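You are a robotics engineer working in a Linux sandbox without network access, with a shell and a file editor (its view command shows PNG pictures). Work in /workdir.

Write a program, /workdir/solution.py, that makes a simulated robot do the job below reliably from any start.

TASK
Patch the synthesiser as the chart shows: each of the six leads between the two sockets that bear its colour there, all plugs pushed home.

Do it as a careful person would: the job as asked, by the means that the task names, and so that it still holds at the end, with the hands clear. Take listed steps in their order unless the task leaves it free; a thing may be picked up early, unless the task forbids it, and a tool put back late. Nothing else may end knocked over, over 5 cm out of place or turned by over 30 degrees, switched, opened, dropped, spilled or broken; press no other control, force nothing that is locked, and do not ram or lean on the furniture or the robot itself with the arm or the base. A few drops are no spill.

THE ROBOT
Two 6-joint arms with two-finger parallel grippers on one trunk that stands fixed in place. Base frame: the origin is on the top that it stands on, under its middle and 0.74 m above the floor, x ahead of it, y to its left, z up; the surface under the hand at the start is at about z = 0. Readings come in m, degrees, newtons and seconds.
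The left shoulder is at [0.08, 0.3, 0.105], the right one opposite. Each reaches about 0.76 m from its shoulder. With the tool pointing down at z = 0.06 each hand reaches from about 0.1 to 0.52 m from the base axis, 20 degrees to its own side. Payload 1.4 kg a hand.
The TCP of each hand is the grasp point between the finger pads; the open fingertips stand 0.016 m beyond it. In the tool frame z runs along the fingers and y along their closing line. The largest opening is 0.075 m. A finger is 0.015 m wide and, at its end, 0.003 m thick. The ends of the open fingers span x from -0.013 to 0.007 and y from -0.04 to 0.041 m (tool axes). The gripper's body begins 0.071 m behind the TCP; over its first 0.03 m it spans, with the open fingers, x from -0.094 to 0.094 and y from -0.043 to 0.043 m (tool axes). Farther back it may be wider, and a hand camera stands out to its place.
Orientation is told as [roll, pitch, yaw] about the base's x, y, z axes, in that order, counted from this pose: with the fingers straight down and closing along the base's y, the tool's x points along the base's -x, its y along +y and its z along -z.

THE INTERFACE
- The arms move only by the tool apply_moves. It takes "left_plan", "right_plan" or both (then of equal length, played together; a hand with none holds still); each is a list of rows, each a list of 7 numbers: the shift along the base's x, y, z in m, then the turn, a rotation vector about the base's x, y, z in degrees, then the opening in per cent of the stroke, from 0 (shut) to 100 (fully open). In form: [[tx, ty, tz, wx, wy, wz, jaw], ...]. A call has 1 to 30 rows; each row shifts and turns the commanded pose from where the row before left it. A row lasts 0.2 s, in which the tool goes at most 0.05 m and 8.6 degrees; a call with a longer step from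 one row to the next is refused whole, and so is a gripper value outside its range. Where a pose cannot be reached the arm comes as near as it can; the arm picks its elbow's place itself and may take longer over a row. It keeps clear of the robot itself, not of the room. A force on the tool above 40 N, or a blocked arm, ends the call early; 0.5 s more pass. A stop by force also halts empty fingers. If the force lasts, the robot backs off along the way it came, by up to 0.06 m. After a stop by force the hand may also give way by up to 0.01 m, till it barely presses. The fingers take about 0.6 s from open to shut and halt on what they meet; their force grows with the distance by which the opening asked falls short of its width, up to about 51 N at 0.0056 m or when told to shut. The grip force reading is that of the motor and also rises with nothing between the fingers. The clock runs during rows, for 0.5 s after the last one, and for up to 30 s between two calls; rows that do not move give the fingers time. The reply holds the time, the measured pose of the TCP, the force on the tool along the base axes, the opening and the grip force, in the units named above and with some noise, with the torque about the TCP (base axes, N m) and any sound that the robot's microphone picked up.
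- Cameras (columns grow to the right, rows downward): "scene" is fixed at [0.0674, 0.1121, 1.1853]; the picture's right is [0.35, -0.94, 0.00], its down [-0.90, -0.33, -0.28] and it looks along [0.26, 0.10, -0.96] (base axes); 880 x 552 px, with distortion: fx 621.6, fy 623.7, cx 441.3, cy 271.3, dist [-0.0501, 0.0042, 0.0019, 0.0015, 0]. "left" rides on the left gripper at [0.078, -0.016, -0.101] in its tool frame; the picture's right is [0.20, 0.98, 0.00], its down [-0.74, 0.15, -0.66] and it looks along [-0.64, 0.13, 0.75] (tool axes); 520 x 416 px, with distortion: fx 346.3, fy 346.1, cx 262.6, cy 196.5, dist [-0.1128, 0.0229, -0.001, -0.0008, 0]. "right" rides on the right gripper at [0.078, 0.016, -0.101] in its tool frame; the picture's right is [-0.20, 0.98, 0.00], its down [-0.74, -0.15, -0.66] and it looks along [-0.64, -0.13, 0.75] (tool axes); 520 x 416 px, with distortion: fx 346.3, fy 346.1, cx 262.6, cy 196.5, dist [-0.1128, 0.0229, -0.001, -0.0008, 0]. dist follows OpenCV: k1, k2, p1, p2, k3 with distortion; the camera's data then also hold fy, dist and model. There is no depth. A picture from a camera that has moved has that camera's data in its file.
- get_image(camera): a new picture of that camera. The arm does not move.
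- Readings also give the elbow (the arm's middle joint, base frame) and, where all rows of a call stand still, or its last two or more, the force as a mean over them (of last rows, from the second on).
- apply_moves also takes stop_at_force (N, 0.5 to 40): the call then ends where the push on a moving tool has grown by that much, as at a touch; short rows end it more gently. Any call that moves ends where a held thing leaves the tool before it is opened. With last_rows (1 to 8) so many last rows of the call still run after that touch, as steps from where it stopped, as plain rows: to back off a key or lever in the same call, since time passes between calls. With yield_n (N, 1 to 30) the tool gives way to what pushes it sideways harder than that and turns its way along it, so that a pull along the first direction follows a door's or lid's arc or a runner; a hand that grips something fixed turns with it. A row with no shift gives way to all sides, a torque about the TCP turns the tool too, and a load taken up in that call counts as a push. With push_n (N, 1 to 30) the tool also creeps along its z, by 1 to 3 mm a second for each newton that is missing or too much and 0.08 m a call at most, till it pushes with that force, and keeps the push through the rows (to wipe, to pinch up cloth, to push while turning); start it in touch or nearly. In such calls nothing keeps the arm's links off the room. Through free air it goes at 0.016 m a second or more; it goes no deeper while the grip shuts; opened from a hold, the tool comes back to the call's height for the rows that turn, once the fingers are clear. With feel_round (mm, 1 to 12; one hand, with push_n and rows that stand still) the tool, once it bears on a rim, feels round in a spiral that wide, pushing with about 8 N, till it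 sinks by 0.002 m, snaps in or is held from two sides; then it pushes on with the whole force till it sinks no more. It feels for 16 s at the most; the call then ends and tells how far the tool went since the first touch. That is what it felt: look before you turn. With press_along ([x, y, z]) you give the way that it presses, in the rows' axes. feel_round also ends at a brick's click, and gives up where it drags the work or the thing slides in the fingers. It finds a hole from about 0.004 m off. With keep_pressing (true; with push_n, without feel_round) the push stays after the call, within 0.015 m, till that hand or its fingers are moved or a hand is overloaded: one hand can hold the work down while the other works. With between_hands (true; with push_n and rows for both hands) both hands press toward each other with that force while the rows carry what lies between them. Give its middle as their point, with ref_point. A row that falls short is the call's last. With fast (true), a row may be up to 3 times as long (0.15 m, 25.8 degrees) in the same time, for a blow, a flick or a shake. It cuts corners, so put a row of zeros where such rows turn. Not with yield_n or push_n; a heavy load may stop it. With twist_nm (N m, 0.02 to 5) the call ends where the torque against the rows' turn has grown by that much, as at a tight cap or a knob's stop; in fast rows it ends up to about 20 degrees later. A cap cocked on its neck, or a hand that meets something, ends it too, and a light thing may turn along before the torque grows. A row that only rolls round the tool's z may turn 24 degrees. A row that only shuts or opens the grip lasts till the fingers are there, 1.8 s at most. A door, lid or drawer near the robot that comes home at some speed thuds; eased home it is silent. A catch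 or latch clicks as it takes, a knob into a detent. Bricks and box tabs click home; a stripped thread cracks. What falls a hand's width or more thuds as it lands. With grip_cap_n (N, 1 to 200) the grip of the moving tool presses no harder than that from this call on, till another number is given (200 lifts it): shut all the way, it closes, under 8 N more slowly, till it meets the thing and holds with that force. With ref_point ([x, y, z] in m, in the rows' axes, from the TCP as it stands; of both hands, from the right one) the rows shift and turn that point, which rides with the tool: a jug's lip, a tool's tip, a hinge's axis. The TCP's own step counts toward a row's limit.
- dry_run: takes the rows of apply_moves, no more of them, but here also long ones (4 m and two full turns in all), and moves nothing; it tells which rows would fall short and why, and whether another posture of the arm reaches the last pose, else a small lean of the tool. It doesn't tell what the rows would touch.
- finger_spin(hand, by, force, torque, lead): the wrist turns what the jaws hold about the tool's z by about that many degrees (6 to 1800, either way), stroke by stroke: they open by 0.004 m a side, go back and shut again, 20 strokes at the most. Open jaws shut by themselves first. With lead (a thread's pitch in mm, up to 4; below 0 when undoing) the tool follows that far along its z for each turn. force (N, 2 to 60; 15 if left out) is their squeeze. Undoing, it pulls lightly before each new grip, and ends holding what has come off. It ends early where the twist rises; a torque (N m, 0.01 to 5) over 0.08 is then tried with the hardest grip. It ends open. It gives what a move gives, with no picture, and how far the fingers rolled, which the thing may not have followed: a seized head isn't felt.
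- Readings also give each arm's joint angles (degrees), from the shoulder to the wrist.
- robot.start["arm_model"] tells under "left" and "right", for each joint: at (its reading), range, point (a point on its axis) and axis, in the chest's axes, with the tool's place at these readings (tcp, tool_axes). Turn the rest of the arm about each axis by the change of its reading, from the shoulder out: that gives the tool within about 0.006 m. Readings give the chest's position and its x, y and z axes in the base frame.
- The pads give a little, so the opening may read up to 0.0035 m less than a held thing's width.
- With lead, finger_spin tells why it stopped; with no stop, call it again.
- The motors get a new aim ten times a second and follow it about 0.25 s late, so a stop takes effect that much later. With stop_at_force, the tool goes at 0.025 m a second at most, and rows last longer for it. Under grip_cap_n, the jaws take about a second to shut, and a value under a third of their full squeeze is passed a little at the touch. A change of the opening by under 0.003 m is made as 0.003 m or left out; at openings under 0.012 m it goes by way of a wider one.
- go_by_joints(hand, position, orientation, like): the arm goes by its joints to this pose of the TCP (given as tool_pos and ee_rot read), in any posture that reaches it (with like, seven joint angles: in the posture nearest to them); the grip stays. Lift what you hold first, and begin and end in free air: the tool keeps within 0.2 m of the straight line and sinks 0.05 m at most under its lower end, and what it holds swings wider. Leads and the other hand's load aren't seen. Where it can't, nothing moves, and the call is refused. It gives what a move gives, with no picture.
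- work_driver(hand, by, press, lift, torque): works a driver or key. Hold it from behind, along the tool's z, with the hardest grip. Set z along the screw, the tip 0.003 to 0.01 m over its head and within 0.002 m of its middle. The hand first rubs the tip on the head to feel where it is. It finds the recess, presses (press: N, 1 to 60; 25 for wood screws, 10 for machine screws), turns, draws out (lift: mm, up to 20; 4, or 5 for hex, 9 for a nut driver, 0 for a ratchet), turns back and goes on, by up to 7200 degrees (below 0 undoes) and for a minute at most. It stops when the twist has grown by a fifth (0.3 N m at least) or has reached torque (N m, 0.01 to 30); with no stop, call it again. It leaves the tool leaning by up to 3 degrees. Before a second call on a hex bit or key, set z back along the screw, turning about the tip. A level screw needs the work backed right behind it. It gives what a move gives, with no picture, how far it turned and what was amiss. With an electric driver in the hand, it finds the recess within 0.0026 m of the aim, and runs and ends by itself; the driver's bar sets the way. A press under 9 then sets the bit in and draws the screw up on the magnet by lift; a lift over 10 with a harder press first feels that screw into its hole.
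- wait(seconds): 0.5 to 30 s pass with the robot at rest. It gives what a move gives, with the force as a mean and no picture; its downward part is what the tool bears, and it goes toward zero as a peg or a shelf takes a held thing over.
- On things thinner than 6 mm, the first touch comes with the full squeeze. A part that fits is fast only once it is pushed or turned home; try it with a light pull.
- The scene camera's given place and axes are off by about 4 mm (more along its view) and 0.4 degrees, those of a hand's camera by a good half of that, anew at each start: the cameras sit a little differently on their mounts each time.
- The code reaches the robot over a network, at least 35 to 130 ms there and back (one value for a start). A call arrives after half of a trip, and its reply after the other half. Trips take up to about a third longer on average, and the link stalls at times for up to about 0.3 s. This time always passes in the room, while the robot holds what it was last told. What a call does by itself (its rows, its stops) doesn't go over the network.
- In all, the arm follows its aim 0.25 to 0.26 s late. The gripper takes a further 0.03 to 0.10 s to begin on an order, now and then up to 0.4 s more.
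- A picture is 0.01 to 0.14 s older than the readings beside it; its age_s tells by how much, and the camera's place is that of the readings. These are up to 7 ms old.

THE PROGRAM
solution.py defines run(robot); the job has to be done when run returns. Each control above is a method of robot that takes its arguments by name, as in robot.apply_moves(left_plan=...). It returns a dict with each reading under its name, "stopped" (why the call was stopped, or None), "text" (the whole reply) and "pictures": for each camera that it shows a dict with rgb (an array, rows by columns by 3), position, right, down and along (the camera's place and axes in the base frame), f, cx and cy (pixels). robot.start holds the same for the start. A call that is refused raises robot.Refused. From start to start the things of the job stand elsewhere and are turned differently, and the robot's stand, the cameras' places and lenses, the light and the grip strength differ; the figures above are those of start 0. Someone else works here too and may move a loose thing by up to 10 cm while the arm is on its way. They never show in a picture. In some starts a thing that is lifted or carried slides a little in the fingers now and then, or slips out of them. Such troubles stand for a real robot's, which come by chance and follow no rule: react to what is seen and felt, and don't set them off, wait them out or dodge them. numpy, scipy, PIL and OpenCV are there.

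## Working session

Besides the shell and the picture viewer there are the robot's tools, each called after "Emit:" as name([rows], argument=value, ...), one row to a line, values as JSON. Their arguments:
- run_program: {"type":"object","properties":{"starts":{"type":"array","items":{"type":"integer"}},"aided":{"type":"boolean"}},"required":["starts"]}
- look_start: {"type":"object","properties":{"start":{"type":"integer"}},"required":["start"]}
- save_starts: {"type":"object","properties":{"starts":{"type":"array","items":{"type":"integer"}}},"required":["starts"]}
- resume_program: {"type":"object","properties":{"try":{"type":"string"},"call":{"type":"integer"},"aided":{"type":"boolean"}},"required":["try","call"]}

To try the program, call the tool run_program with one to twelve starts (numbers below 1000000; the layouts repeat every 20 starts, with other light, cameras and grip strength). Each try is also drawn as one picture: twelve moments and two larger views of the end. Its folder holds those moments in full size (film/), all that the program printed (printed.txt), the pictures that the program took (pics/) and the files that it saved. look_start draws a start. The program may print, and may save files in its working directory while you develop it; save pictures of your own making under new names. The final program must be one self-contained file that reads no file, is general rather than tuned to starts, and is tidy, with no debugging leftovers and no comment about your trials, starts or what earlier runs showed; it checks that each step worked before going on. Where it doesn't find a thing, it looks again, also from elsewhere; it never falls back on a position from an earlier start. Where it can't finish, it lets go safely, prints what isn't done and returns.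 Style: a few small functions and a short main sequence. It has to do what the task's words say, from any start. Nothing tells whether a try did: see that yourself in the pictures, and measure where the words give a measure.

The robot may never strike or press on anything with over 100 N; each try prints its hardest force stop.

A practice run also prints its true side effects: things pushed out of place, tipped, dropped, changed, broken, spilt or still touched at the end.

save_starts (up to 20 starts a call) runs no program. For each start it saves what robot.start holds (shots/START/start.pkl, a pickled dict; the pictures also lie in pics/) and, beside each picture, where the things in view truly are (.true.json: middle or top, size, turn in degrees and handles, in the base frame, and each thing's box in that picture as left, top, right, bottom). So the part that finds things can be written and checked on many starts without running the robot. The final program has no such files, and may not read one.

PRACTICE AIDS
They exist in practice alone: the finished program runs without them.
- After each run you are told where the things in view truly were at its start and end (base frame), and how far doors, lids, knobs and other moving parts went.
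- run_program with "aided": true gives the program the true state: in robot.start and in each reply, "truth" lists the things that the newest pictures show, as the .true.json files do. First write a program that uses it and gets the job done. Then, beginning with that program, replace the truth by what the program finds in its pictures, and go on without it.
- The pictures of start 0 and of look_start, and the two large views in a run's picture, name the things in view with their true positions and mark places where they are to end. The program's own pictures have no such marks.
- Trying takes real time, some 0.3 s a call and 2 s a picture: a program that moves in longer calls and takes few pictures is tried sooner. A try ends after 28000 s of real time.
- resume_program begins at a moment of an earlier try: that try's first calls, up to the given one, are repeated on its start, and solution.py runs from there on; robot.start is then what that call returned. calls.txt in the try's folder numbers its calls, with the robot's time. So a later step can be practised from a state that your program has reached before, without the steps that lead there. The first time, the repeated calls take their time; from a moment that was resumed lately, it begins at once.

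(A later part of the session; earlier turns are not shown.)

```bash
cd /workdir && cat p3_plan.py
```

```text
# Grips: the angle from the fingers to the plug, and the pads' place along the plug.
UPRIGHT, BY_PIN = (16, 0.001), (122, 0.0225)
BODY_GRIPS = [(angle, -0.002) for angle in (30, 45, 60, 70, 80, 90, 100, -30, -45, -55, -65, -75)]
PIN_GRIPS = [(angle, 0.022) for angle in (114, 122, 130)]
CARRY_GRIPS = [(sign * angle, -0.002) for sign in (1, -1) for angle in range(45, 136, 15)]
PARTING_GRIPS = [(122, 0.024), (105, 0.026), (-100, 0.024), (-115, 0.024), (65, -0.028), (-55, -0.028)]
OPEN, HOVER, SWING, TETHER = 0.026, 0.04, 32, 0.22
TOUCH, PUSH, PULL, STIFFNESS = 14, 19, -10, 750          # newtons, and the arm's newtons per metre
ROCKING = np.interp(range(30), (1, 3, 8, 15, 24, 29), (0, 5, -7.5, 10, -12.5, 0))
SEATING = (4, 0, -4, 0)
POSTS = ((0, 0, 0.06, 0.4), (0.06, 0.3, 0.07, 0.17), (0.06, -0.3, 0.07, 0.17))          # x, y, radius, height
LAYING_SPOTS = [(-0.13, y) for y in np.arange(-0.24, 0.25, 0.04)] + list(
    itertools.product((-0.08, -0.04, 0, 0.04), (-0.29, -0.25, -0.21, 0.21, 0.25, 0.29)))
ATTITUDES = Rotation.random(12000, random_state=0).as_matrix()
MEETING_SPOTS = np.array(list(itertools.product((0.2, 0.25, 0.3, 0.35), np.arange(-0.1, 0.36, 0.05), (0.17, 0.22, 0.26, 0.3))))


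def cheapest(plans):
    """The best of these plans, each a tuple that begins with its cost."""
    return min(plans, key=lambda plan: plan[0], default=(np.inf, None))


def fixtures(synth, loose=()):
    """Points on the case, its knobs and plugs, the chart, the robot's own posts and these loose plugs."""
    top = np.array([[x, y, 0] for x in np.linspace(*CASE[:, 0], 18) for y in np.linspace(*CASE[:, 1], 31)])
    rim = top[(top[:, :2] == CASE[:, None]).any((0, 2))]
    knobs = [ring(KNOB_TOP, 0, 0.012) + socket_place(column, 0) * Y + KNOB_X * X for column in range(COLUMNS)]
    plugs = [ring(z, 0, radius) + socket_place(*socket) for socket in synth.plugged
             for z, radius in ((0.012, 0.007), (0.024, 0.007), (0.04, 0.003))]
    chart = [CHART_FOOT + CHART_UP * up + Y * y for up in np.arange(0, 0.3, 0.03) for y in np.arange(-0.26, 0.27, 0.04)]
    posts = [ring(z, 0, radius) + [x, y, 0] for x, y, radius, height in POSTS for z in np.arange(height, 0, -0.04)]
    return np.concatenate([synth.point(np.concatenate([rim, rim - 0.025 * Z, *knobs, *plugs, chart])), *posts,
                           *(part for plug in loose for part in plug.parts())])


def clearance(synth, things, p, R, opening):
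    """How far the gripper stays off these points and, but for its fingertips, off the ground."""
    x, y, z = ((things - p) @ R).T
    back, front, thickness = (np.interp(-z, -FINGER[:, 0, 2], a) for a in (*FINGER[:, :, 0].T, FINGER[:, 0, 1]))
    solids = ([back - x, x - front, abs(y) - opening / 2 - thickness, z - 0.004, -0.085 - z],
              [-0.094 - x, x - 0.02, abs(y) - 0.043, z + 0.068, -0.2 - z],
              [-x, x - 0.1, abs(y) - 0.04, z + 0.1, -0.15 - z])
    outline = p + np.concatenate([BODY, finger_points(opening)[:, 1:].reshape(-1, 3)]) @ R.T
    return min(*(np.max(sides, axis=0).min() for sides in solids), (outline[:, 2] - synth.ground(outline)).min())


def risk(arm, synth, things, poses, opening):
    """0 for poses well in reach and clear of things, more near the limits, infinite beyond them."""
    slack = min(arm.slack(*pose) for pose in poses)
    gap = min(clearance(synth, things, *pose, opening) for pose in poses) if slack > 2 else 0
    if gap < 0.002:
        return np.inf
    return max(0, 1 - slack / 8) + 2 * max(0, 1 - gap / 0.012)


def gripping(middle, axes, grip, back=0.0, swing=0.0):
    """The pose that grips a plug with these axes so, or stands back and swings away from it."""
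    R = axes @ turn(-Y * (grip[0] + swing))
    return middle + axes[..., 2] * grip[1] - R[..., 2] * back, R


def from_above(plug, grip, lean=0):
    """The axes of a lying plug for a hand that takes it from above, leaning sideways."""
    return frame(plug.axis, turn(plug.axis * lean) @ Z * np.sign(grip[0]))


def first_look(arm, synth, things, middle, axes, grip):
    """A pose that sees the plug from another side than the grip does, as broadside as may be."""
    plans = []
    for swing, lean in ((-SWING, 0), (SWING, 0), (0, -30), (0, 30), (-20, 0), (20, 0), (0, 0)):
        pose = gripping(middle, axes @ turn(Z * lean), grip, HOVER, swing)
        sight = unit(middle - arm.camera_pose(*pose)[0])
        plans.append((risk(arm, synth, things, [pose], OPEN) + abs(sight @ axes[:, 2]) - np.hypot(swing, lean) / 15, pose))
    return cheapest(plans)[1]


def picks(arm, synth, things, plug, grips):
    """The ways to take a lying plug with one of these grips as (cost, grip, lean), best first."""
    found = []
    for grip, lean in itertools.product(grips, (0, -12, 12, -24, 24)):
        poses = [gripping(plug.middle, from_above(plug, grip, lean), grip, back) for back in (0, HOVER)]
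        slant = (np.degrees(np.arccos(-poses[0][1][2, 2])) / 50) ** 2
        missed = sum(max(0, 2 - np.linalg.norm(turn_vector(poses[0][1] @ R.T)) / 15)
                     for p, R in arm.misses if distance(p, poses[0][0]) < 0.02)
        cost = risk(arm, synth, things, poses, OPEN) + slant + missed + (lean / 20) ** 2 + 0.2 * (grip[0] < 0)
        found.append((cost, grip, lean))
    return sorted(pick for pick in found if pick[0] < np.inf)


def best_pick(arms, synth, things, plug):
    """The best way to take a plug for plugging in, by its body with the left hand or by its pin with the right."""
    left, right = arms
    plans = [(cost, left, *way) for cost, *way in picks(left, synth, things, plug, BODY_GRIPS)]
    plans += [(cost + 6 * abs(plug.axis[2]), right, *way) for cost, *way in picks(right, synth, things, plug, PIN_GRIPS)]
    return cheapest(plans)


def crowd(plug, others):
    """The pair that this plug makes with its nearest neighbour, or None if it lies free."""
    if isinstance(plug, Pair):
        return plug
    gap, other = cheapest((distance(plug.middle, other.middle), other) for other in others)
    if gap > 0.03:
        return None
    flat = plug.axes[:, 1]
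    return Pair(plug.middle + flat * PAIR_HALF * np.sign(flat @ (other.middle - plug.middle)), plug.axis)


def laying_places(left, synth, other_end, tied, taken):
    """How a plug may lie for the left hand to take, its lead drawn out behind it, as (cost, plug)."""
    things, places = fixtures(synth), []
    for x, y in LAYING_SPOTS:
        spot = synth.point(np.array([x, y, 0])) * [1, 1, 0] + Z * (BOARD_Z + PLUG_HALF)
        span = distance(spot, other_end)
        cost = 10 * abs(span - 0.2) + 100 * tied * max(0, span - TETHER) + sum(3 * (distance(spot, at) < 0.07) for at in taken)
        for swing in (0, -40, 40, -80, 80):
            plug = Plug(spot, heading(bearing(spot - other_end) + swing))
            places.append((cost + abs(swing) / 60 + cheapest(picks(left, synth, things, plug, BODY_GRIPS[2::3]))[0], plug))
    return [place for place in places if place[0] < np.inf]


def best_place(arm, synth, places, grip):
    """The pose at which a hand with this grip best lets go of a plug, and its cost."""
    things, dip, plans = fixtures(synth), max(0, 60 - abs(grip[0])), []
    for cost, place in places:
        plug = place.moved(Z * PIN_TIP * np.sin(np.radians(dip)), 0, dip)
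        poses = [gripping(plug.middle, from_above(plug, grip), grip, back) for back in (0, HOVER)]
        plans.append((cost + min(risk(arm, synth, things, poses, OPEN), 20), poses[0]))
    return cheapest(plans)


def best_ferry(arms, synth, things, plug, places):
    """The best way to take a plug so as to move it to one of these places: (cost, arm, grip, lean)."""
    return cheapest((cost + best_place(arm, synth, places, grip)[0], arm, grip, lean)
                    for arm in arms for cost, grip, lean in picks(arm, synth, things, plug, CARRY_GRIPS)[:8])


def meeting(arms, synth, spot, grips, other_end, tied):
    """The best way for the hands to share a plug at this spot: its cost and the plug's axes for each of them."""
    axes = np.concatenate([np.stack([ATTITUDES, ATTITUDES @ turn(Z * roll)], 1) for roll in (90, -90)])
    cost = np.zeros(len(axes))
    for i, grip in enumerate(grips):
        fingers = axes[:, i] @ turn(-Y * grip[0])[:, 2]
        likely = (fingers[:, 2] < 0.2) & (fingers @ arms[i].outward(spot) > 0.15)
        axes, cost = axes[likely], cost[likely]
    stances = [[(0, 0), (HOVER, swing)] if swing else [(0, 0)] for swing in (SWING * (grips[0] == UPRIGHT), -SWING)]
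    for i, (arm, grip) in enumerate(zip(arms, grips)):
        slack = np.min([arm.slack(*gripping(spot, axes[:, i], grip, *stance)) for stance in stances[i]], axis=0)
        axes, cost = axes[slack > 4], (cost + 2 * np.maximum(0, 1 - slack / 16))[slack > 4]
    for i, grip in enumerate(grips):
        for stance in stances[i]:
            p, R = gripping(spot, axes[:, i], grip, *stance)
            outline = p[:, None] + np.r_[BODY, [-HAND]] @ R.swapaxes(1, 2)
            cost += 50 * synth.intrusion(outline).max(1)
    span = np.linalg.norm(spot - 0.04 * axes[:, 0, :, 2] - other_end, axis=1)
    cost += 4 * span + (60 if tied else 10) * np.maximum(0, span - TETHER)
    return (cost.min(), dict(zip(arms, axes[cost.argmin()]))) if len(cost) else (np.inf, None)


def best_meetings(arms, synth, stages, other_end, tied):
    """A spot where the hands can share a plug with each of these pairs of grips, and how they do."""
    plans = []
    for spot in sorted(MEETING_SPOTS, key=lambda spot: distance(spot[:2], other_end[:2]))[:72]:
        costs, ways = zip(*(meeting(arms, synth, spot, grips, other_end, tied) for grips in stages))
        plans.append((sum(costs), spot, ways))
    cost, *plan = cheapest(plans)
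    if cost == np.inf:
        raise Trouble("the hands cannot meet")
    return plan


def push_axes(arm, synth, held, socket):
    """The tool's axes that hold the plug square over this socket, with room to push, rock and see it."""
    things, target, plans = fixtures(synth), synth.socket(socket), []
    for swing in range(-90, 91, 15):
        R = frame(-synth.axes[:, 2], turn(Z * swing) @ -arm.outward(target)) @ turn(-Y * held.angle())
        poses = [(target + Z * z - R @ held.tip, R) for z in (-0.014, 0.015, 0.045)]
        room = min(arm.slack(target - Z * (PUSH / STIFFNESS + 0.01) - tilted @ held.tip, tilted)
                   for tilted in (R @ turn(Y * tilt) for tilt in (-6, 6)))
        sight = np.linspace(target, arm.camera_pose(*poses[1])[0], 20)[:13, :2]
        hidden = sum(max(0, 2 - np.linalg.norm(sight - synth.socket(other)[:2], axis=1).min() / 0.01) for other in synth.plugged)
        plans.append((risk(arm, synth, things, poses, 0.022) + max(0, 1 - room / 2) + hidden + (swing / 60) ** 2, R))
    cost, R = cheapest(plans)
    if cost == np.inf:
        raise Trouble("the socket is out of reach")
    return R


def work_order(leads):
    """The leads' colours from the far rows to the near ones, so that plugs do not hide empty sockets."""
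    def hidden(order):
        return sum((column, row + 1) in leads[earlier]
                   for earlier, later in itertools.combinations(order, 2) for column, row in leads[later])

    return min(itertools.permutations(sorted(leads, key=lambda colour: sum(row for _, row in leads[colour]))), key=hidden)


def route(synth, sockets, lying):
    """A lead's sockets in the order of work, and the side (1 is left) on which its second plug is to wait.

    That plug needs slack to lie flat on the board, so the first socket has to be near that side."""
    side = np.sign(synth.local(lying)[1])
    if max(socket_place(*socket)[1] * side for socket in sockets) < 0:
        side = -side
    return sorted(sockets, key=lambda socket: -socket_place(*socket)[1] * side), side
```

```bash
cd /workdir && cat p4_job.py
```

```text
# Where the cameras go to see the grid and the chart, from the grid's middle, and the wrist's roll there.
GRID_VIEWS = {"left": [((-0.06, 0.05, 0.33), 100), ((-0.05, 0.1, 0.22), 100), ((-0.1, -0.02, 0.22), 50),
                       ((-0.13, 0.03, 0.2), None), ((-0.1, 0.08, 0.22), -50), ((-0.04, -0.08, 0.22), -100),
                       ((-0.05, 0.04, 0.26), -100), ((-0.1, 0, 0.35), -100), ((-0.1, 0, 0.3), 60)],
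              "right": [((-0.05, -0.17, 0.3), 100), ((-0.1, -0.16, 0.22), 50), ((0, -0.22, 0.2), None),
                        ((-0.1, -0.02, 0.28), None), ((-0.02, -0.17, 0.22), -50), ((-0.08, -0.16, 0.27), -100),
                        ((-0.12, -0.1, 0.3), 100),
                        ((-0.05, -0.12, 0.3), -100)]}
CHART_VIEWS = [((-0.14, 0.02, 0.27), None), ((-0.12, -0.08, 0.3), None), ((-0.12, 0.1, 0.3), None),
               ((-0.12, 0.1, 0.3), 60), ((-0.12, -0.06, 0.3), -60), ((-0.16, 0.05, 0.33), None)]
CHECK_VIEWS = [((-0.2, 0, 0.24), None), ((-0.17, 0.14, 0.24), None), ((-0.17, -0.14, 0.24), None),
               ((-0.05, 0.22, 0.24), 60), ((-0.05, -0.22, 0.24), -60), ((-0.12, 0, 0.3), 100)]
# Where loose plugs are looked for: on the table to the right, and on the board round the synthesiser.
TABLE_SPOTS = [(0.43, -0.2), (0.43, -0.42), (0.25, -0.3), (0.58, -0.3)]
BOARD_SPOTS = [(-0.05, 0.27), (-0.08, -0.25), (-0.1, 0), (0.05, 0), (0.08, -0.25), (0.08, 0.27)]
# Where the pin is set down, one try after another, in millimetres from the socket's middle along the tool's x and y.
TRIES = [(1.5, 0), (0.5, 0), (2.5, 0), (-1, 0), (0.5, 1.5), (0.5, -1.5), (4, 0), (-2.5, 0)]


class OutOfReach(Trouble):
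    """A loose plug cannot be found or got at."""


def holds(arm):
    """Whether the opening tells of a plug's pin or body, whichever the hand has gripped."""
    least, most = (0.0012, 0.005) if arm.hold and arm.hold[1] > BODY_HALF else (0.009, 0.017)
    return arm.opening == 0 and least < arm.width < most


class Patcher:
    """Both arms at work on the synthesiser."""

    def __init__(self, robot):
        self.synth = Synth(np.array([0.33, 0.19, PANEL_Z]))
        self.left, self.right = self.arms = Arm(robot, "left", self.synth), Arm(robot, "right", self.synth)
        self.last_seen = {}              # colour: where its loose end is thought to be
        self.grasps = {}                 # socket: the left hand's axes at its plug, in the synthesiser's axes
        self.redo = set()                # sockets whose plugs are to be pulled out and put in again

    def rest(self, arm):
        side = np.sign(arm.foot[1])
        p = np.array([0.22, 0.45 * side, 0.22])
        if distance(arm.true_pose()[0], p) > 0.05:
            arm.travel(p, turn(Z * 45 * side) @ turn(-Y * 30) @ TOOL_DOWN)

    def use(self, arm):
        self.rest(self.right if arm is self.left else self.left)

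    def look_at(self, arm, target, eye, roll=None):
        self.use(arm)
        things, arm.opening = fixtures(self.synth), STROKE
        for lift in np.arange(0, 0.2, 0.03):
            p, R = arm.view_pose(eye + Z * lift, target, roll)
            if p[2] > self.synth.ground(p) + 0.07 and clearance(self.synth, things, p, R, STROKE) > 0.025:
                break
        with suppress(Trouble):          # any pose near the wanted one gives a view
            arm.travel(p, R)
        return arm.look()

    def survey(self, arm, wanted):
        """Calibrate this arm on the socket grid."""
        synth = self.synth
        for eye, roll in GRID_VIEWS[arm.name] * 2:
            view = self.look_at(arm, synth.origin - Y * 0.03 * (arm is self.right), synth.origin + eye, roll)
            sighting = sight_grid(view, synth.origin, not synth.sightings)
            if sighting:
                if not synth.sightings:
                    synth.origin = np.r_[(view.place - sighting[0])[:2], PANEL_Z]
                synth.sightings.append((view, sighting))
                synth.calibrate(self.arms)
                wanted -= 1
                if not wanted:
                    return
        raise Trouble(f"the {arm.name} camera did not find the sockets")

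    def chart(self):
        synth, tints = self.synth, {}
        for eye, roll in CHART_VIEWS * 2:
            target = synth.point(CHART_FOOT + CHART_UP * 0.19 + Y * eye[1] * 0.6)
            view = self.look_at(self.left, target, synth.origin + eye, roll)
            tints.update(chart_tints(view, synth))
            leads = pair_up(tints)
            if leads:
                synth.colours = list(leads)
                return leads
        raise Trouble("the chart could not be read")

    def anchor(self, colour):
        """The socket that already holds a plug of this lead, or None."""
        return next((socket for socket, plugged in self.synth.plugged.items() if plugged == colour), None)

    def wants(self, colour):
        """How many plugs of this lead are still loose."""
        return 2 - list(self.synth.plugged.values()).count(colour)

    def other_end(self, colour):
        """Where this lead leaves its other plug, and whether that one is in a socket."""
        anchor = self.anchor(colour)
        return (self.synth.socket(anchor) + Z * 0.04, True) if anchor else (self.last_seen.get(colour), False)

    def search_spots(self, colour):
        """Where to look for a lead's loose plugs, the likeliest place first."""
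        synth, hint, (other_end, tied) = self.synth, self.last_seen.get(colour), self.other_end(colour)
        if tied:
            spots = [other_end + heading(angle) * 0.22 for angle in range(60, 301, 40)] + [other_end]
        else:
            spots = [np.r_[xy, 0] for xy in TABLE_SPOTS[:2]] + [synth.point(np.r_[xy, 0]) for xy in BOARD_SPOTS]
            spots += [np.r_[xy, 0] for xy in TABLE_SPOTS[2:]]
        spots = spots if hint is None else [hint] + sorted(spots, key=lambda spot: distance(spot, hint))
        return [np.array([max(spot[0], 0.18), spot[1], 0]) for spot in spots]

    def search(self, colour):
        """Views from above in search of a lead's loose plugs. What shows at the edge of one is looked at next."""
        def from_top(spot, way):
            arm = self.left if distance(spot[:2], self.left.foot[:2]) < 0.5 and spot[1] > -0.15 else self.right
            return self.look_at(arm, spot, spot + Z * 0.35, 100 * way * np.sign(arm.joints(*arm.true_pose())[5]))

        visited = []
        for way, spot in itertools.product((1, -1), self.search_spots(colour)):
            view = from_top(spot, way)
            visited.append(spot)
            yield view
            for glimpse in itertools.islice(thick_spots(view, colour, self.synth), 2):
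                if all(distance(glimpse[:2], other[:2]) > 0.05 for other in visited):
                    visited.append(glimpse)
                    yield from_top(glimpse * [1, 1, 0], 1)

    def find(self, colour):
        """The loose plug of this lead that is best to take, and the other loose plugs round it."""
        synth = self.synth
        for view in self.search(colour):
            seen = {lead: loose_plugs(view, lead, synth) for lead in synth.colours if self.wants(lead)}
            for lead, plugs in seen.items():
                if plugs and not self.anchor(lead):
                    self.last_seen.setdefault(lead, np.mean([plug.middle for plug in plugs], axis=0))
            around = {plug: [other for plugs in seen.values() for other in plugs if other is not plug] for plug in seen[colour]}
            for guess in sorted(around, key=lambda plug: best_pick(self.arms, synth, fixtures(synth, around[plug]), plug)[0]):
                plug = self.measure(view, colour, guess)
                if plug:
                    twins = [twin for twin in seen[colour] if twin is not guess and not self.anchor(colour)]
                    self.last_seen[colour] = (twins + [plug])[0].middle
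                    return plug, around[guess]
        raise OutOfReach("no loose plug of this lead was found")

    def measure(self, first, colour, plug):
        """The plug's pose, with its height and slope, from a further view at a slant; None if no two views agree."""
        arm, synth = first.arm, self.synth

        def worth(side):
            eye = arm.camera_pose(*arm.view_pose(plug.middle + side * 0.17 + Z * 0.21, plug.middle))[0]
            ray = unit(eye - plug.middle)
            line = plug.middle + np.outer(np.arange(0.005, 0.1, 0.005), ray)
            hidden = (synth.ground(line - 0.01 * side) > line[:, 2] - 0.01).any() and plug.middle[2] < PANEL_Z
            return min(distance(ray, unit(first.place - plug.middle)), 0.6) - 0.4 * abs(ray @ plug.axis) - hidden

        sides = [turn(Z * swing) @ -arm.outward(plug.middle) for swing in (0, -45, 45, -90, 90)]
        for side in sorted(sides, key=worth, reverse=True)[:3]:
            second = self.look_at(arm, plug.middle, plug.middle + side * 0.17 + Z * 0.21)
            anew = [other for other in loose_plugs(second, colour, synth) if distance(other.middle, plug.middle) < 0.028]
            better, match = max((fit_loose_plug([first, second], colour, synth, guess) for guess in [plug] + anew),
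                                key=lambda fit: fit[1])
            if match > 0.5:
                return better
            if anew:
                first, plug = second, anew[0]
        return None

    def close_look(self, colour, plug, arm, giver, first):
        """The plug's pose put right from where this hand is. It lies, or `giver` holds it out."""
        view = arm.look()
        if giver:
            view.hide_fingers(*giver.true_pose(), giver.width)
            pivot = giver.true_pose()[1][:, 1]
            freedom = (pivot, pivot, (0.3, 2)) if first else (pivot, plug.axis, (1, 2))
        else:
            freedom = Z, Z, (0.2, 0.6) if first else (0.4, 0.6)
        plug, match = refit(view, colour, self.synth, plug, *freedom)
        if match < 0.35:
            raise Trouble("the plug is not where it should be")
        return plug

    def seize(self, colour, plug, arm, axes, grip, giver=None):
        """Measure the plug from two sides, close by, till it is where it was expected, and grip it."""
        synth, things, planned = self.synth, fixtures(self.synth), plug
        further, deeper = 0.0, 0.0 if grip == UPRIGHT else 0.004 * np.sign(grip[0])
        for _ in range(3):
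            pose = first_look(arm, synth, things, plug.middle, axes, grip)
            for looks in range(4):
                arm.go(*pose)
                expected, plug = plug, self.close_look(colour, plug, arm, giver, not looks)
                middle = plug.middle + plug.axis * further + (plug.axis - axes[:, 2]) * grip[1]
                aligned = frame(plug.axis, axes[:, 0])
                poses = [gripping(plug.middle, aligned, grip, way) for way in (-0.004, 0.02)]
                if all(arm.slack(*pose) > 1 and clearance(synth, things, *pose, OPEN) > 0 for pose in poses):
                    middle, axes = plug.middle + plug.axis * further, aligned
                blocked = clearance(synth, things, *gripping(middle, axes, grip), OPEN) < 0
                if not giver and (blocked or distance(plug.axis, planned.axis) > 0.7):
                    raise Trouble("the plug does not lie as it seemed to")
                pose = gripping(middle, axes, grip, 0.02)
                if looks and distance(plug.tip, expected.tip) < 0.005:
                    break
            arm.go(*gripping(middle, axes, grip, 0.008))
            arm.go(*gripping(middle - axes[:, 0] * deeper, axes, grip), 0.008)
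            arm.hold = grip
            arm.grip(0)
            if holds(arm):
                return
            further += 0.0035 * (grip[1] > BODY_HALF and arm.width > 0.005)
            self.withdraw(arm, 0.03)
            arm.grip(OPEN)
        raise Trouble(f"the {arm.name} hand did not get hold of the plug")

    def withdraw(self, arm, by, upward=0.0):
        """Let go and back off along the fingers."""
        arm.grip(0.021)
        p, R = arm.true_pose()
        arm.aim = arm.read
        arm.follow([arm.reachable(p + unit(Z * upward - R[:, 2]) * by * k, R) for k in (0.5, 1)], 0.02)

    def take(self, colour, plug, arm, grip, lean):
        """Grip a lying plug so and lift it; gives the arm."""
        self.use(arm)
        axes, arm.opening = from_above(plug, grip, lean), OPEN
        try:
            arm.travel(*first_look(arm, self.synth, fixtures(self.synth), plug.middle, axes, grip))
            self.seize(colour, plug, arm, axes, grip)
        except Trouble:
            arm.misses.append(gripping(plug.middle, axes, grip))
            raise
        arm.lift(0.025)
        if not holds(arm):
            raise Trouble("the plug slipped out")
        return arm

    def places(self, colour):
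        taken = [spot for lead, spot in self.last_seen.items() if lead != colour and self.wants(lead)]
        return laying_places(self.left, self.synth, *self.other_end(colour), taken)

    def lay(self, colour, arm):
        """Lay the plug in this hand on the board."""
        p, R = best_place(arm, self.synth, self.places(colour), arm.hold)[1]
        self.last_seen[colour] = p
        arm.travel(p + Z * 0.02, R)
        arm.go(*arm.reachable(p, R), 0.008)
        self.withdraw(arm, 0.04, 1)

    def spread(self, pair):
        """Part two plugs that lie side by side: put the shut fingers between their pins or tails and open them."""
        cost, *pick = cheapest((cost, arm, *way) for arm in self.arms
                               for cost, *way in picks(arm, self.synth, fixtures(self.synth), pair, PARTING_GRIPS))
        if cost == np.inf:
            raise OutOfReach("neither hand can get at the plugs")
        arm, grip, lean = pick
        self.use(arm)
        axes, arm.opening = from_above(pair, grip, lean), 0.001
        arm.misses.append(gripping(pair.middle, axes, grip))          # if this does not part them, another way may
        arm.travel(*gripping(pair.middle, axes, grip, 0.03))
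        arm.go(*gripping(pair.middle, axes, grip, 0.012))
        arm.go(*gripping(pair.middle - Z * 0.003, axes, grip), 0.008)
        arm.grip(0.03)
        arm.lift(0.03)

    def fetch(self, colour):
        """Pick up a loose plug of this lead, freeing it or moving it to a better place first; gives the arm."""
        synth = self.synth
        for moves in range(4):
            plug, others = self.find(colour)
            things, pair = fixtures(synth, others), crowd(plug, others)
            cost, *pick = best_pick(self.arms, synth, things, plug)
            if pair is plug or pair and cost > 3.5:
                self.spread(pair)
                continue
            ferry_cost, *ferry = (np.inf,) if cost < 3.5 + moves else best_ferry(self.arms, synth, things, plug, self.places(colour))
            if ferry_cost < 20:
                self.lay(colour, self.take(colour, plug, *ferry))
            elif cost < np.inf:
                return self.take(colour, plug, *pick)
            else:
                break
        raise OutOfReach("neither hand can get at the plug")

    def hand_over(self, colour, giver, taker, spot, axes, grip):
        """Pass the plug at this spot; `axes` and `grip` tell for each hand how it is held."""
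        p, R = first_look(taker, self.synth, fixtures(self.synth), spot, axes[taker], grip[taker])
        moves = [(giver, gripping(spot, axes[giver], grip[giver])), (taker, taker.reachable(p - R[:, 2] * 0.04, R))]
        if distance(taker.true_pose()[0], spot) < 0.12:
            moves.reverse()
        taker.opening = OPEN
        for arm, pose in moves:
            arm.travel(*pose)
        if not holds(giver):
            raise Trouble("the plug slipped out")
        plug = in_fingers(grip[giver], giver.width).carried(*giver.true_pose())
        self.seize(colour, plug, taker, axes[taker], grip[taker], giver)
        self.withdraw(giver, 0.08)

    def stand_up(self, colour, holder):
        """Have the left hand take the plug nearly in line with its fingers while the right one holds the pin."""
        stages = [(holder.hold, BY_PIN), (UPRIGHT, BY_PIN)] if holder is self.left else [(UPRIGHT, holder.hold)]
        spot, ways = best_meetings(self.arms, self.synth, stages, *self.other_end(colour))
        for grips, axes in zip(stages, ways):
            taker = self.right if holder is self.left else self.left
            self.hand_over(colour, holder, taker, spot, axes, dict(zip(self.arms, grips)))
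            holder = taker
        self.rest(self.right)

    def lay_tail(self, colour, socket, side):
        """Let the lead hang from the left hand and set its other plug down on this side of the synthesiser."""
        arm, target = self.left, self.synth.socket(socket)
        way = self.synth.axes @ unit([-0.25 - 3 * socket_place(*socket)[0], side, 0])
        spot = (target + way * 0.24) * [1, 1, 0] + Z * 0.2
        arm.travel(spot, frame(-Z, -arm.outward(spot)) @ turn(-Y * UPRIGHT[0]), 0.38)
        self.last_seen[colour] = (target + way * 0.21) * [1, 1, 0]

    def sight_tip(self, colour, held, on_panel=False):
        """The plug in the left fingers and the place of its pin's tip, by the panel's lettering."""
        view = self.left.look()
        if not holds(self.left):
            raise Trouble("the plug slipped out")
        self.synth.locate(view)
        held = held_plug(view, colour, self.synth, held, on_panel)
        return held, held.carried(*view.tool()).tip

    def steer(self, colour, held, target):
        """Lower the pin to just over `target`, correcting the way by sight; gives the plug and its tip's height."""
        for height in (0.0055, 0.0035, 0.003, 0.003):
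            held, tip = self.sight_tip(colour, held)
            level = self.tip_height(held) - (tip - target)[2]
            if distance(tip[:2], target[:2]) < 0.0007 and tip[2] < target[2] + 0.007:
                break
            self.left.shift(target + Z * height - tip)
        return held, level

    def tip_height(self, held):
        return held.carried(*self.left.true_pose()).tip[2]

    def press(self, held, force, tilts, done=snapped):
        """Push the pin down with this force, at one tilt after another, till `done`."""
        arm, load = self.left, force / STIFFNESS
        p, R = arm.true_pose(arm.aim)
        spot = (p + R @ held.tip)[:2]
        for tilt in tilts:
            tilted = R @ turn(Y * tilt)
            pose = np.r_[spot, self.tip_height(held) - load] - tilted @ held.tip, tilted
            if arm.slack(*pose) > 0:
                text = arm.follow([pose], 0.004)
                if done and done(text):
                    return True
                load = np.clip(load + 0.5 * (force - arm.force[2]) / STIFFNESS, -0.02, 0.04)
        return False

    def hover(self, colour, socket):
        """Bring the plug over the socket, making sure that the synthesiser is still there.

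        Gives the plug in the fingers and the tool's axes."""
        arm, synth, held = self.left, self.synth, in_fingers(UPRIGHT, self.left.width)
        for height in (0.08, 0.13, 0.16):
            R = push_axes(arm, synth, held, socket)
            arm.travel(synth.socket(socket) + Z * 0.03 - R @ held.tip, R)
            view = arm.look()
            if synth.locate(view):
                return held_plug(view, colour, synth, held), R
            arm.travel(*arm.reachable(synth.socket(socket) + Z * height - R @ held.tip, R))
            synth.seek(arm.look())
        raise Trouble("the panel is not where it was")

    def push_home(self, colour, socket):
        """Set the pin in the socket and push till it snaps or sticks fast. A miss shows where its tip truly is."""
        held, R = self.hover(colour, socket)
        arm, target = self.left, self.synth.socket(socket)
        for offset in TRIES:
            aim = target + (R @ np.r_[offset, 0] * [1, 1, 0]) / 1000
            arm.go(aim + Z * 0.009 - R @ held.tip, R, 0.008)
            held, level = self.steer(colour, held, aim)
            home = self.press(held, TOUCH, [0])
            if home or self.tip_height(held) < level - 0.0035:
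                if home or self.press(held, PUSH, ROCKING):
                    self.press(held, PUSH, SEATING, None)          # it snaps a little short of its seat
                    return
                if not self.press(held, PULL, ROCKING, lambda _: self.tip_height(held) > level + 0.003):
                    return
                arm.lift(0.018)          # the plug may have slid in the fingers, so touch the bare panel
                arm.go(target + R[:, 1] * 0.012 + Z * 0.009 - R @ held.tip, R, 0.008)
                self.press(held, TOUCH, [0, 0], None)
            held = self.sight_tip(colour, held, on_panel=True)[0]
            arm.lift(0.018)
        raise Trouble("the pin did not go into the socket")

    def let_go(self, socket):
        """Let go of a plug in its socket; gives how far it stands off the panel, if that shows."""
        self.left.lift(-0.002)
        self.withdraw(self.left, 0.04, 1)
        view = self.left.look()
        return gap_under(view, self.synth, socket) if self.synth.locate(view) else np.inf

    def grasp(self, socket, back=0.0):
        """The left hand's pose at a plug in this socket, or on its way there."""
        R = self.synth.axes @ self.grasps[socket]
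        return self.synth.socket(socket) + Z * (BODY_HALF + 0.003) + unit(Z - R[:, 2]) * back, R

    def regrip(self, socket):
        """Take a plug as it was held when it went in; False if none is there."""
        arm = self.left
        arm.opening, arm.hold = OPEN, UPRIGHT
        for back in (0.012, 0):
            arm.go(*self.grasp(socket, back), 0.008)
        arm.grip(0)
        return holds(arm)

    def plug_in(self, colour, socket):
        """Push the plug in the left hand home and let go of it; while it stands high, push with a fresh grip."""
        self.push_home(colour, socket)
        self.synth.plugged[socket] = colour
        self.grasps[socket] = self.synth.axes.T @ self.left.true_pose(self.left.aim)[1]
        for pushes in range(3):
            gap = self.let_go(socket)
            if gap < 0.0023 or gap == np.inf or pushes == 2:
                break
            if self.regrip(socket):
                self.press(in_fingers(UPRIGHT), PUSH, [*ROCKING[:19], 0], None)

    def unplug(self, socket):
        arm, held, level = self.left, in_fingers(UPRIGHT), self.synth.socket(socket)[2] + 0.003
        self.use(arm)
        arm.opening = OPEN
        arm.travel(*self.grasp(socket, 0.04))
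        if self.regrip(socket) and not self.press(held, PULL - 4, ROCKING, lambda _: self.tip_height(held) > level):
            self.let_go(socket)
            raise Trouble("the plug sticks in its socket")
        del self.synth.plugged[socket]
        self.redo.remove(socket)
        if not holds(arm):
            raise Trouble("the plug has come out of its socket")

    def set_down(self, colour):
        """Leave both hands empty; a plug that one of them still holds is laid on the board."""
        for arm, other in (self.arms[::-1], self.arms):
            if holds(arm) and not holds(other):
                with suppress(Trouble):
                    self.use(arm)
                with suppress(Trouble):
                    arm.lift(0.02)
                    self.lay(colour, arm)
            if arm.opening == 0:
                with suppress(Trouble):
                    self.withdraw(arm, 0.04, 1)

    def patch(self, colour, sockets):
        """Put both plugs of a lead into their sockets."""
        for _ in range(8):
            redo = [socket for socket in sockets if socket in self.redo]
            if not redo and not self.wants(colour):
                return
            try:
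                if redo:
                    self.unplug(redo[0])
                else:
                    self.stand_up(colour, self.fetch(colour))
                if not self.anchor(colour):
                    sockets, side = route(self.synth, sockets, self.last_seen[colour])
                    self.lay_tail(colour, sockets[0], side)
                self.plug_in(colour, next(socket for socket in sockets if socket not in self.synth.plugged))
            except Trouble as trouble:
                print(f"Lead between sockets {sockets[0]} and {sockets[1]}: {trouble}.")
                if isinstance(trouble, OutOfReach) and self.anchor(colour):
                    self.redo.add(self.anchor(colour))
                self.set_down(colour)

    def inspect(self):
        """Look over the panel from several sides; a plug that is not seen fully home is to be put in again."""
        synth, unseen = self.synth, set(self.synth.plugged)
        for eye, roll in CHECK_VIEWS:
            view = self.look_at(self.left, synth.origin, synth.origin + eye, roll)
            if synth.locate(view) or synth.seek(view):
                unseen = {socket for socket in unseen if gap_under(view, synth, socket) > 0.0035}
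            if not unseen:
                return
        self.redo |= unseen

    def unfinished(self, leads):
        return [socket for sockets in leads.values() for socket in sockets if socket in self.redo or socket not in self.synth.plugged]


def run(robot):
    job = Patcher(robot)
    try:
        job.survey(job.left, 7)
        job.synth.learn_panel(job.arms[:1])
        leads = job.chart()
        job.survey(job.right, 6)
        job.synth.learn_panel(job.arms)
        for _ in range(3):
            for colour in work_order(leads):
                job.patch(colour, leads[colour])
            job.inspect()
            if not job.unfinished(leads):
                break
        else:
            print(f"Not done: no plug is home in the sockets {job.unfinished(leads)}, given as (column, row).")
    except Trouble as trouble:
        print(f"Not done: {trouble}.")
    for arm in job.arms:
        with suppress(Trouble):
            job.rest(arm)
```

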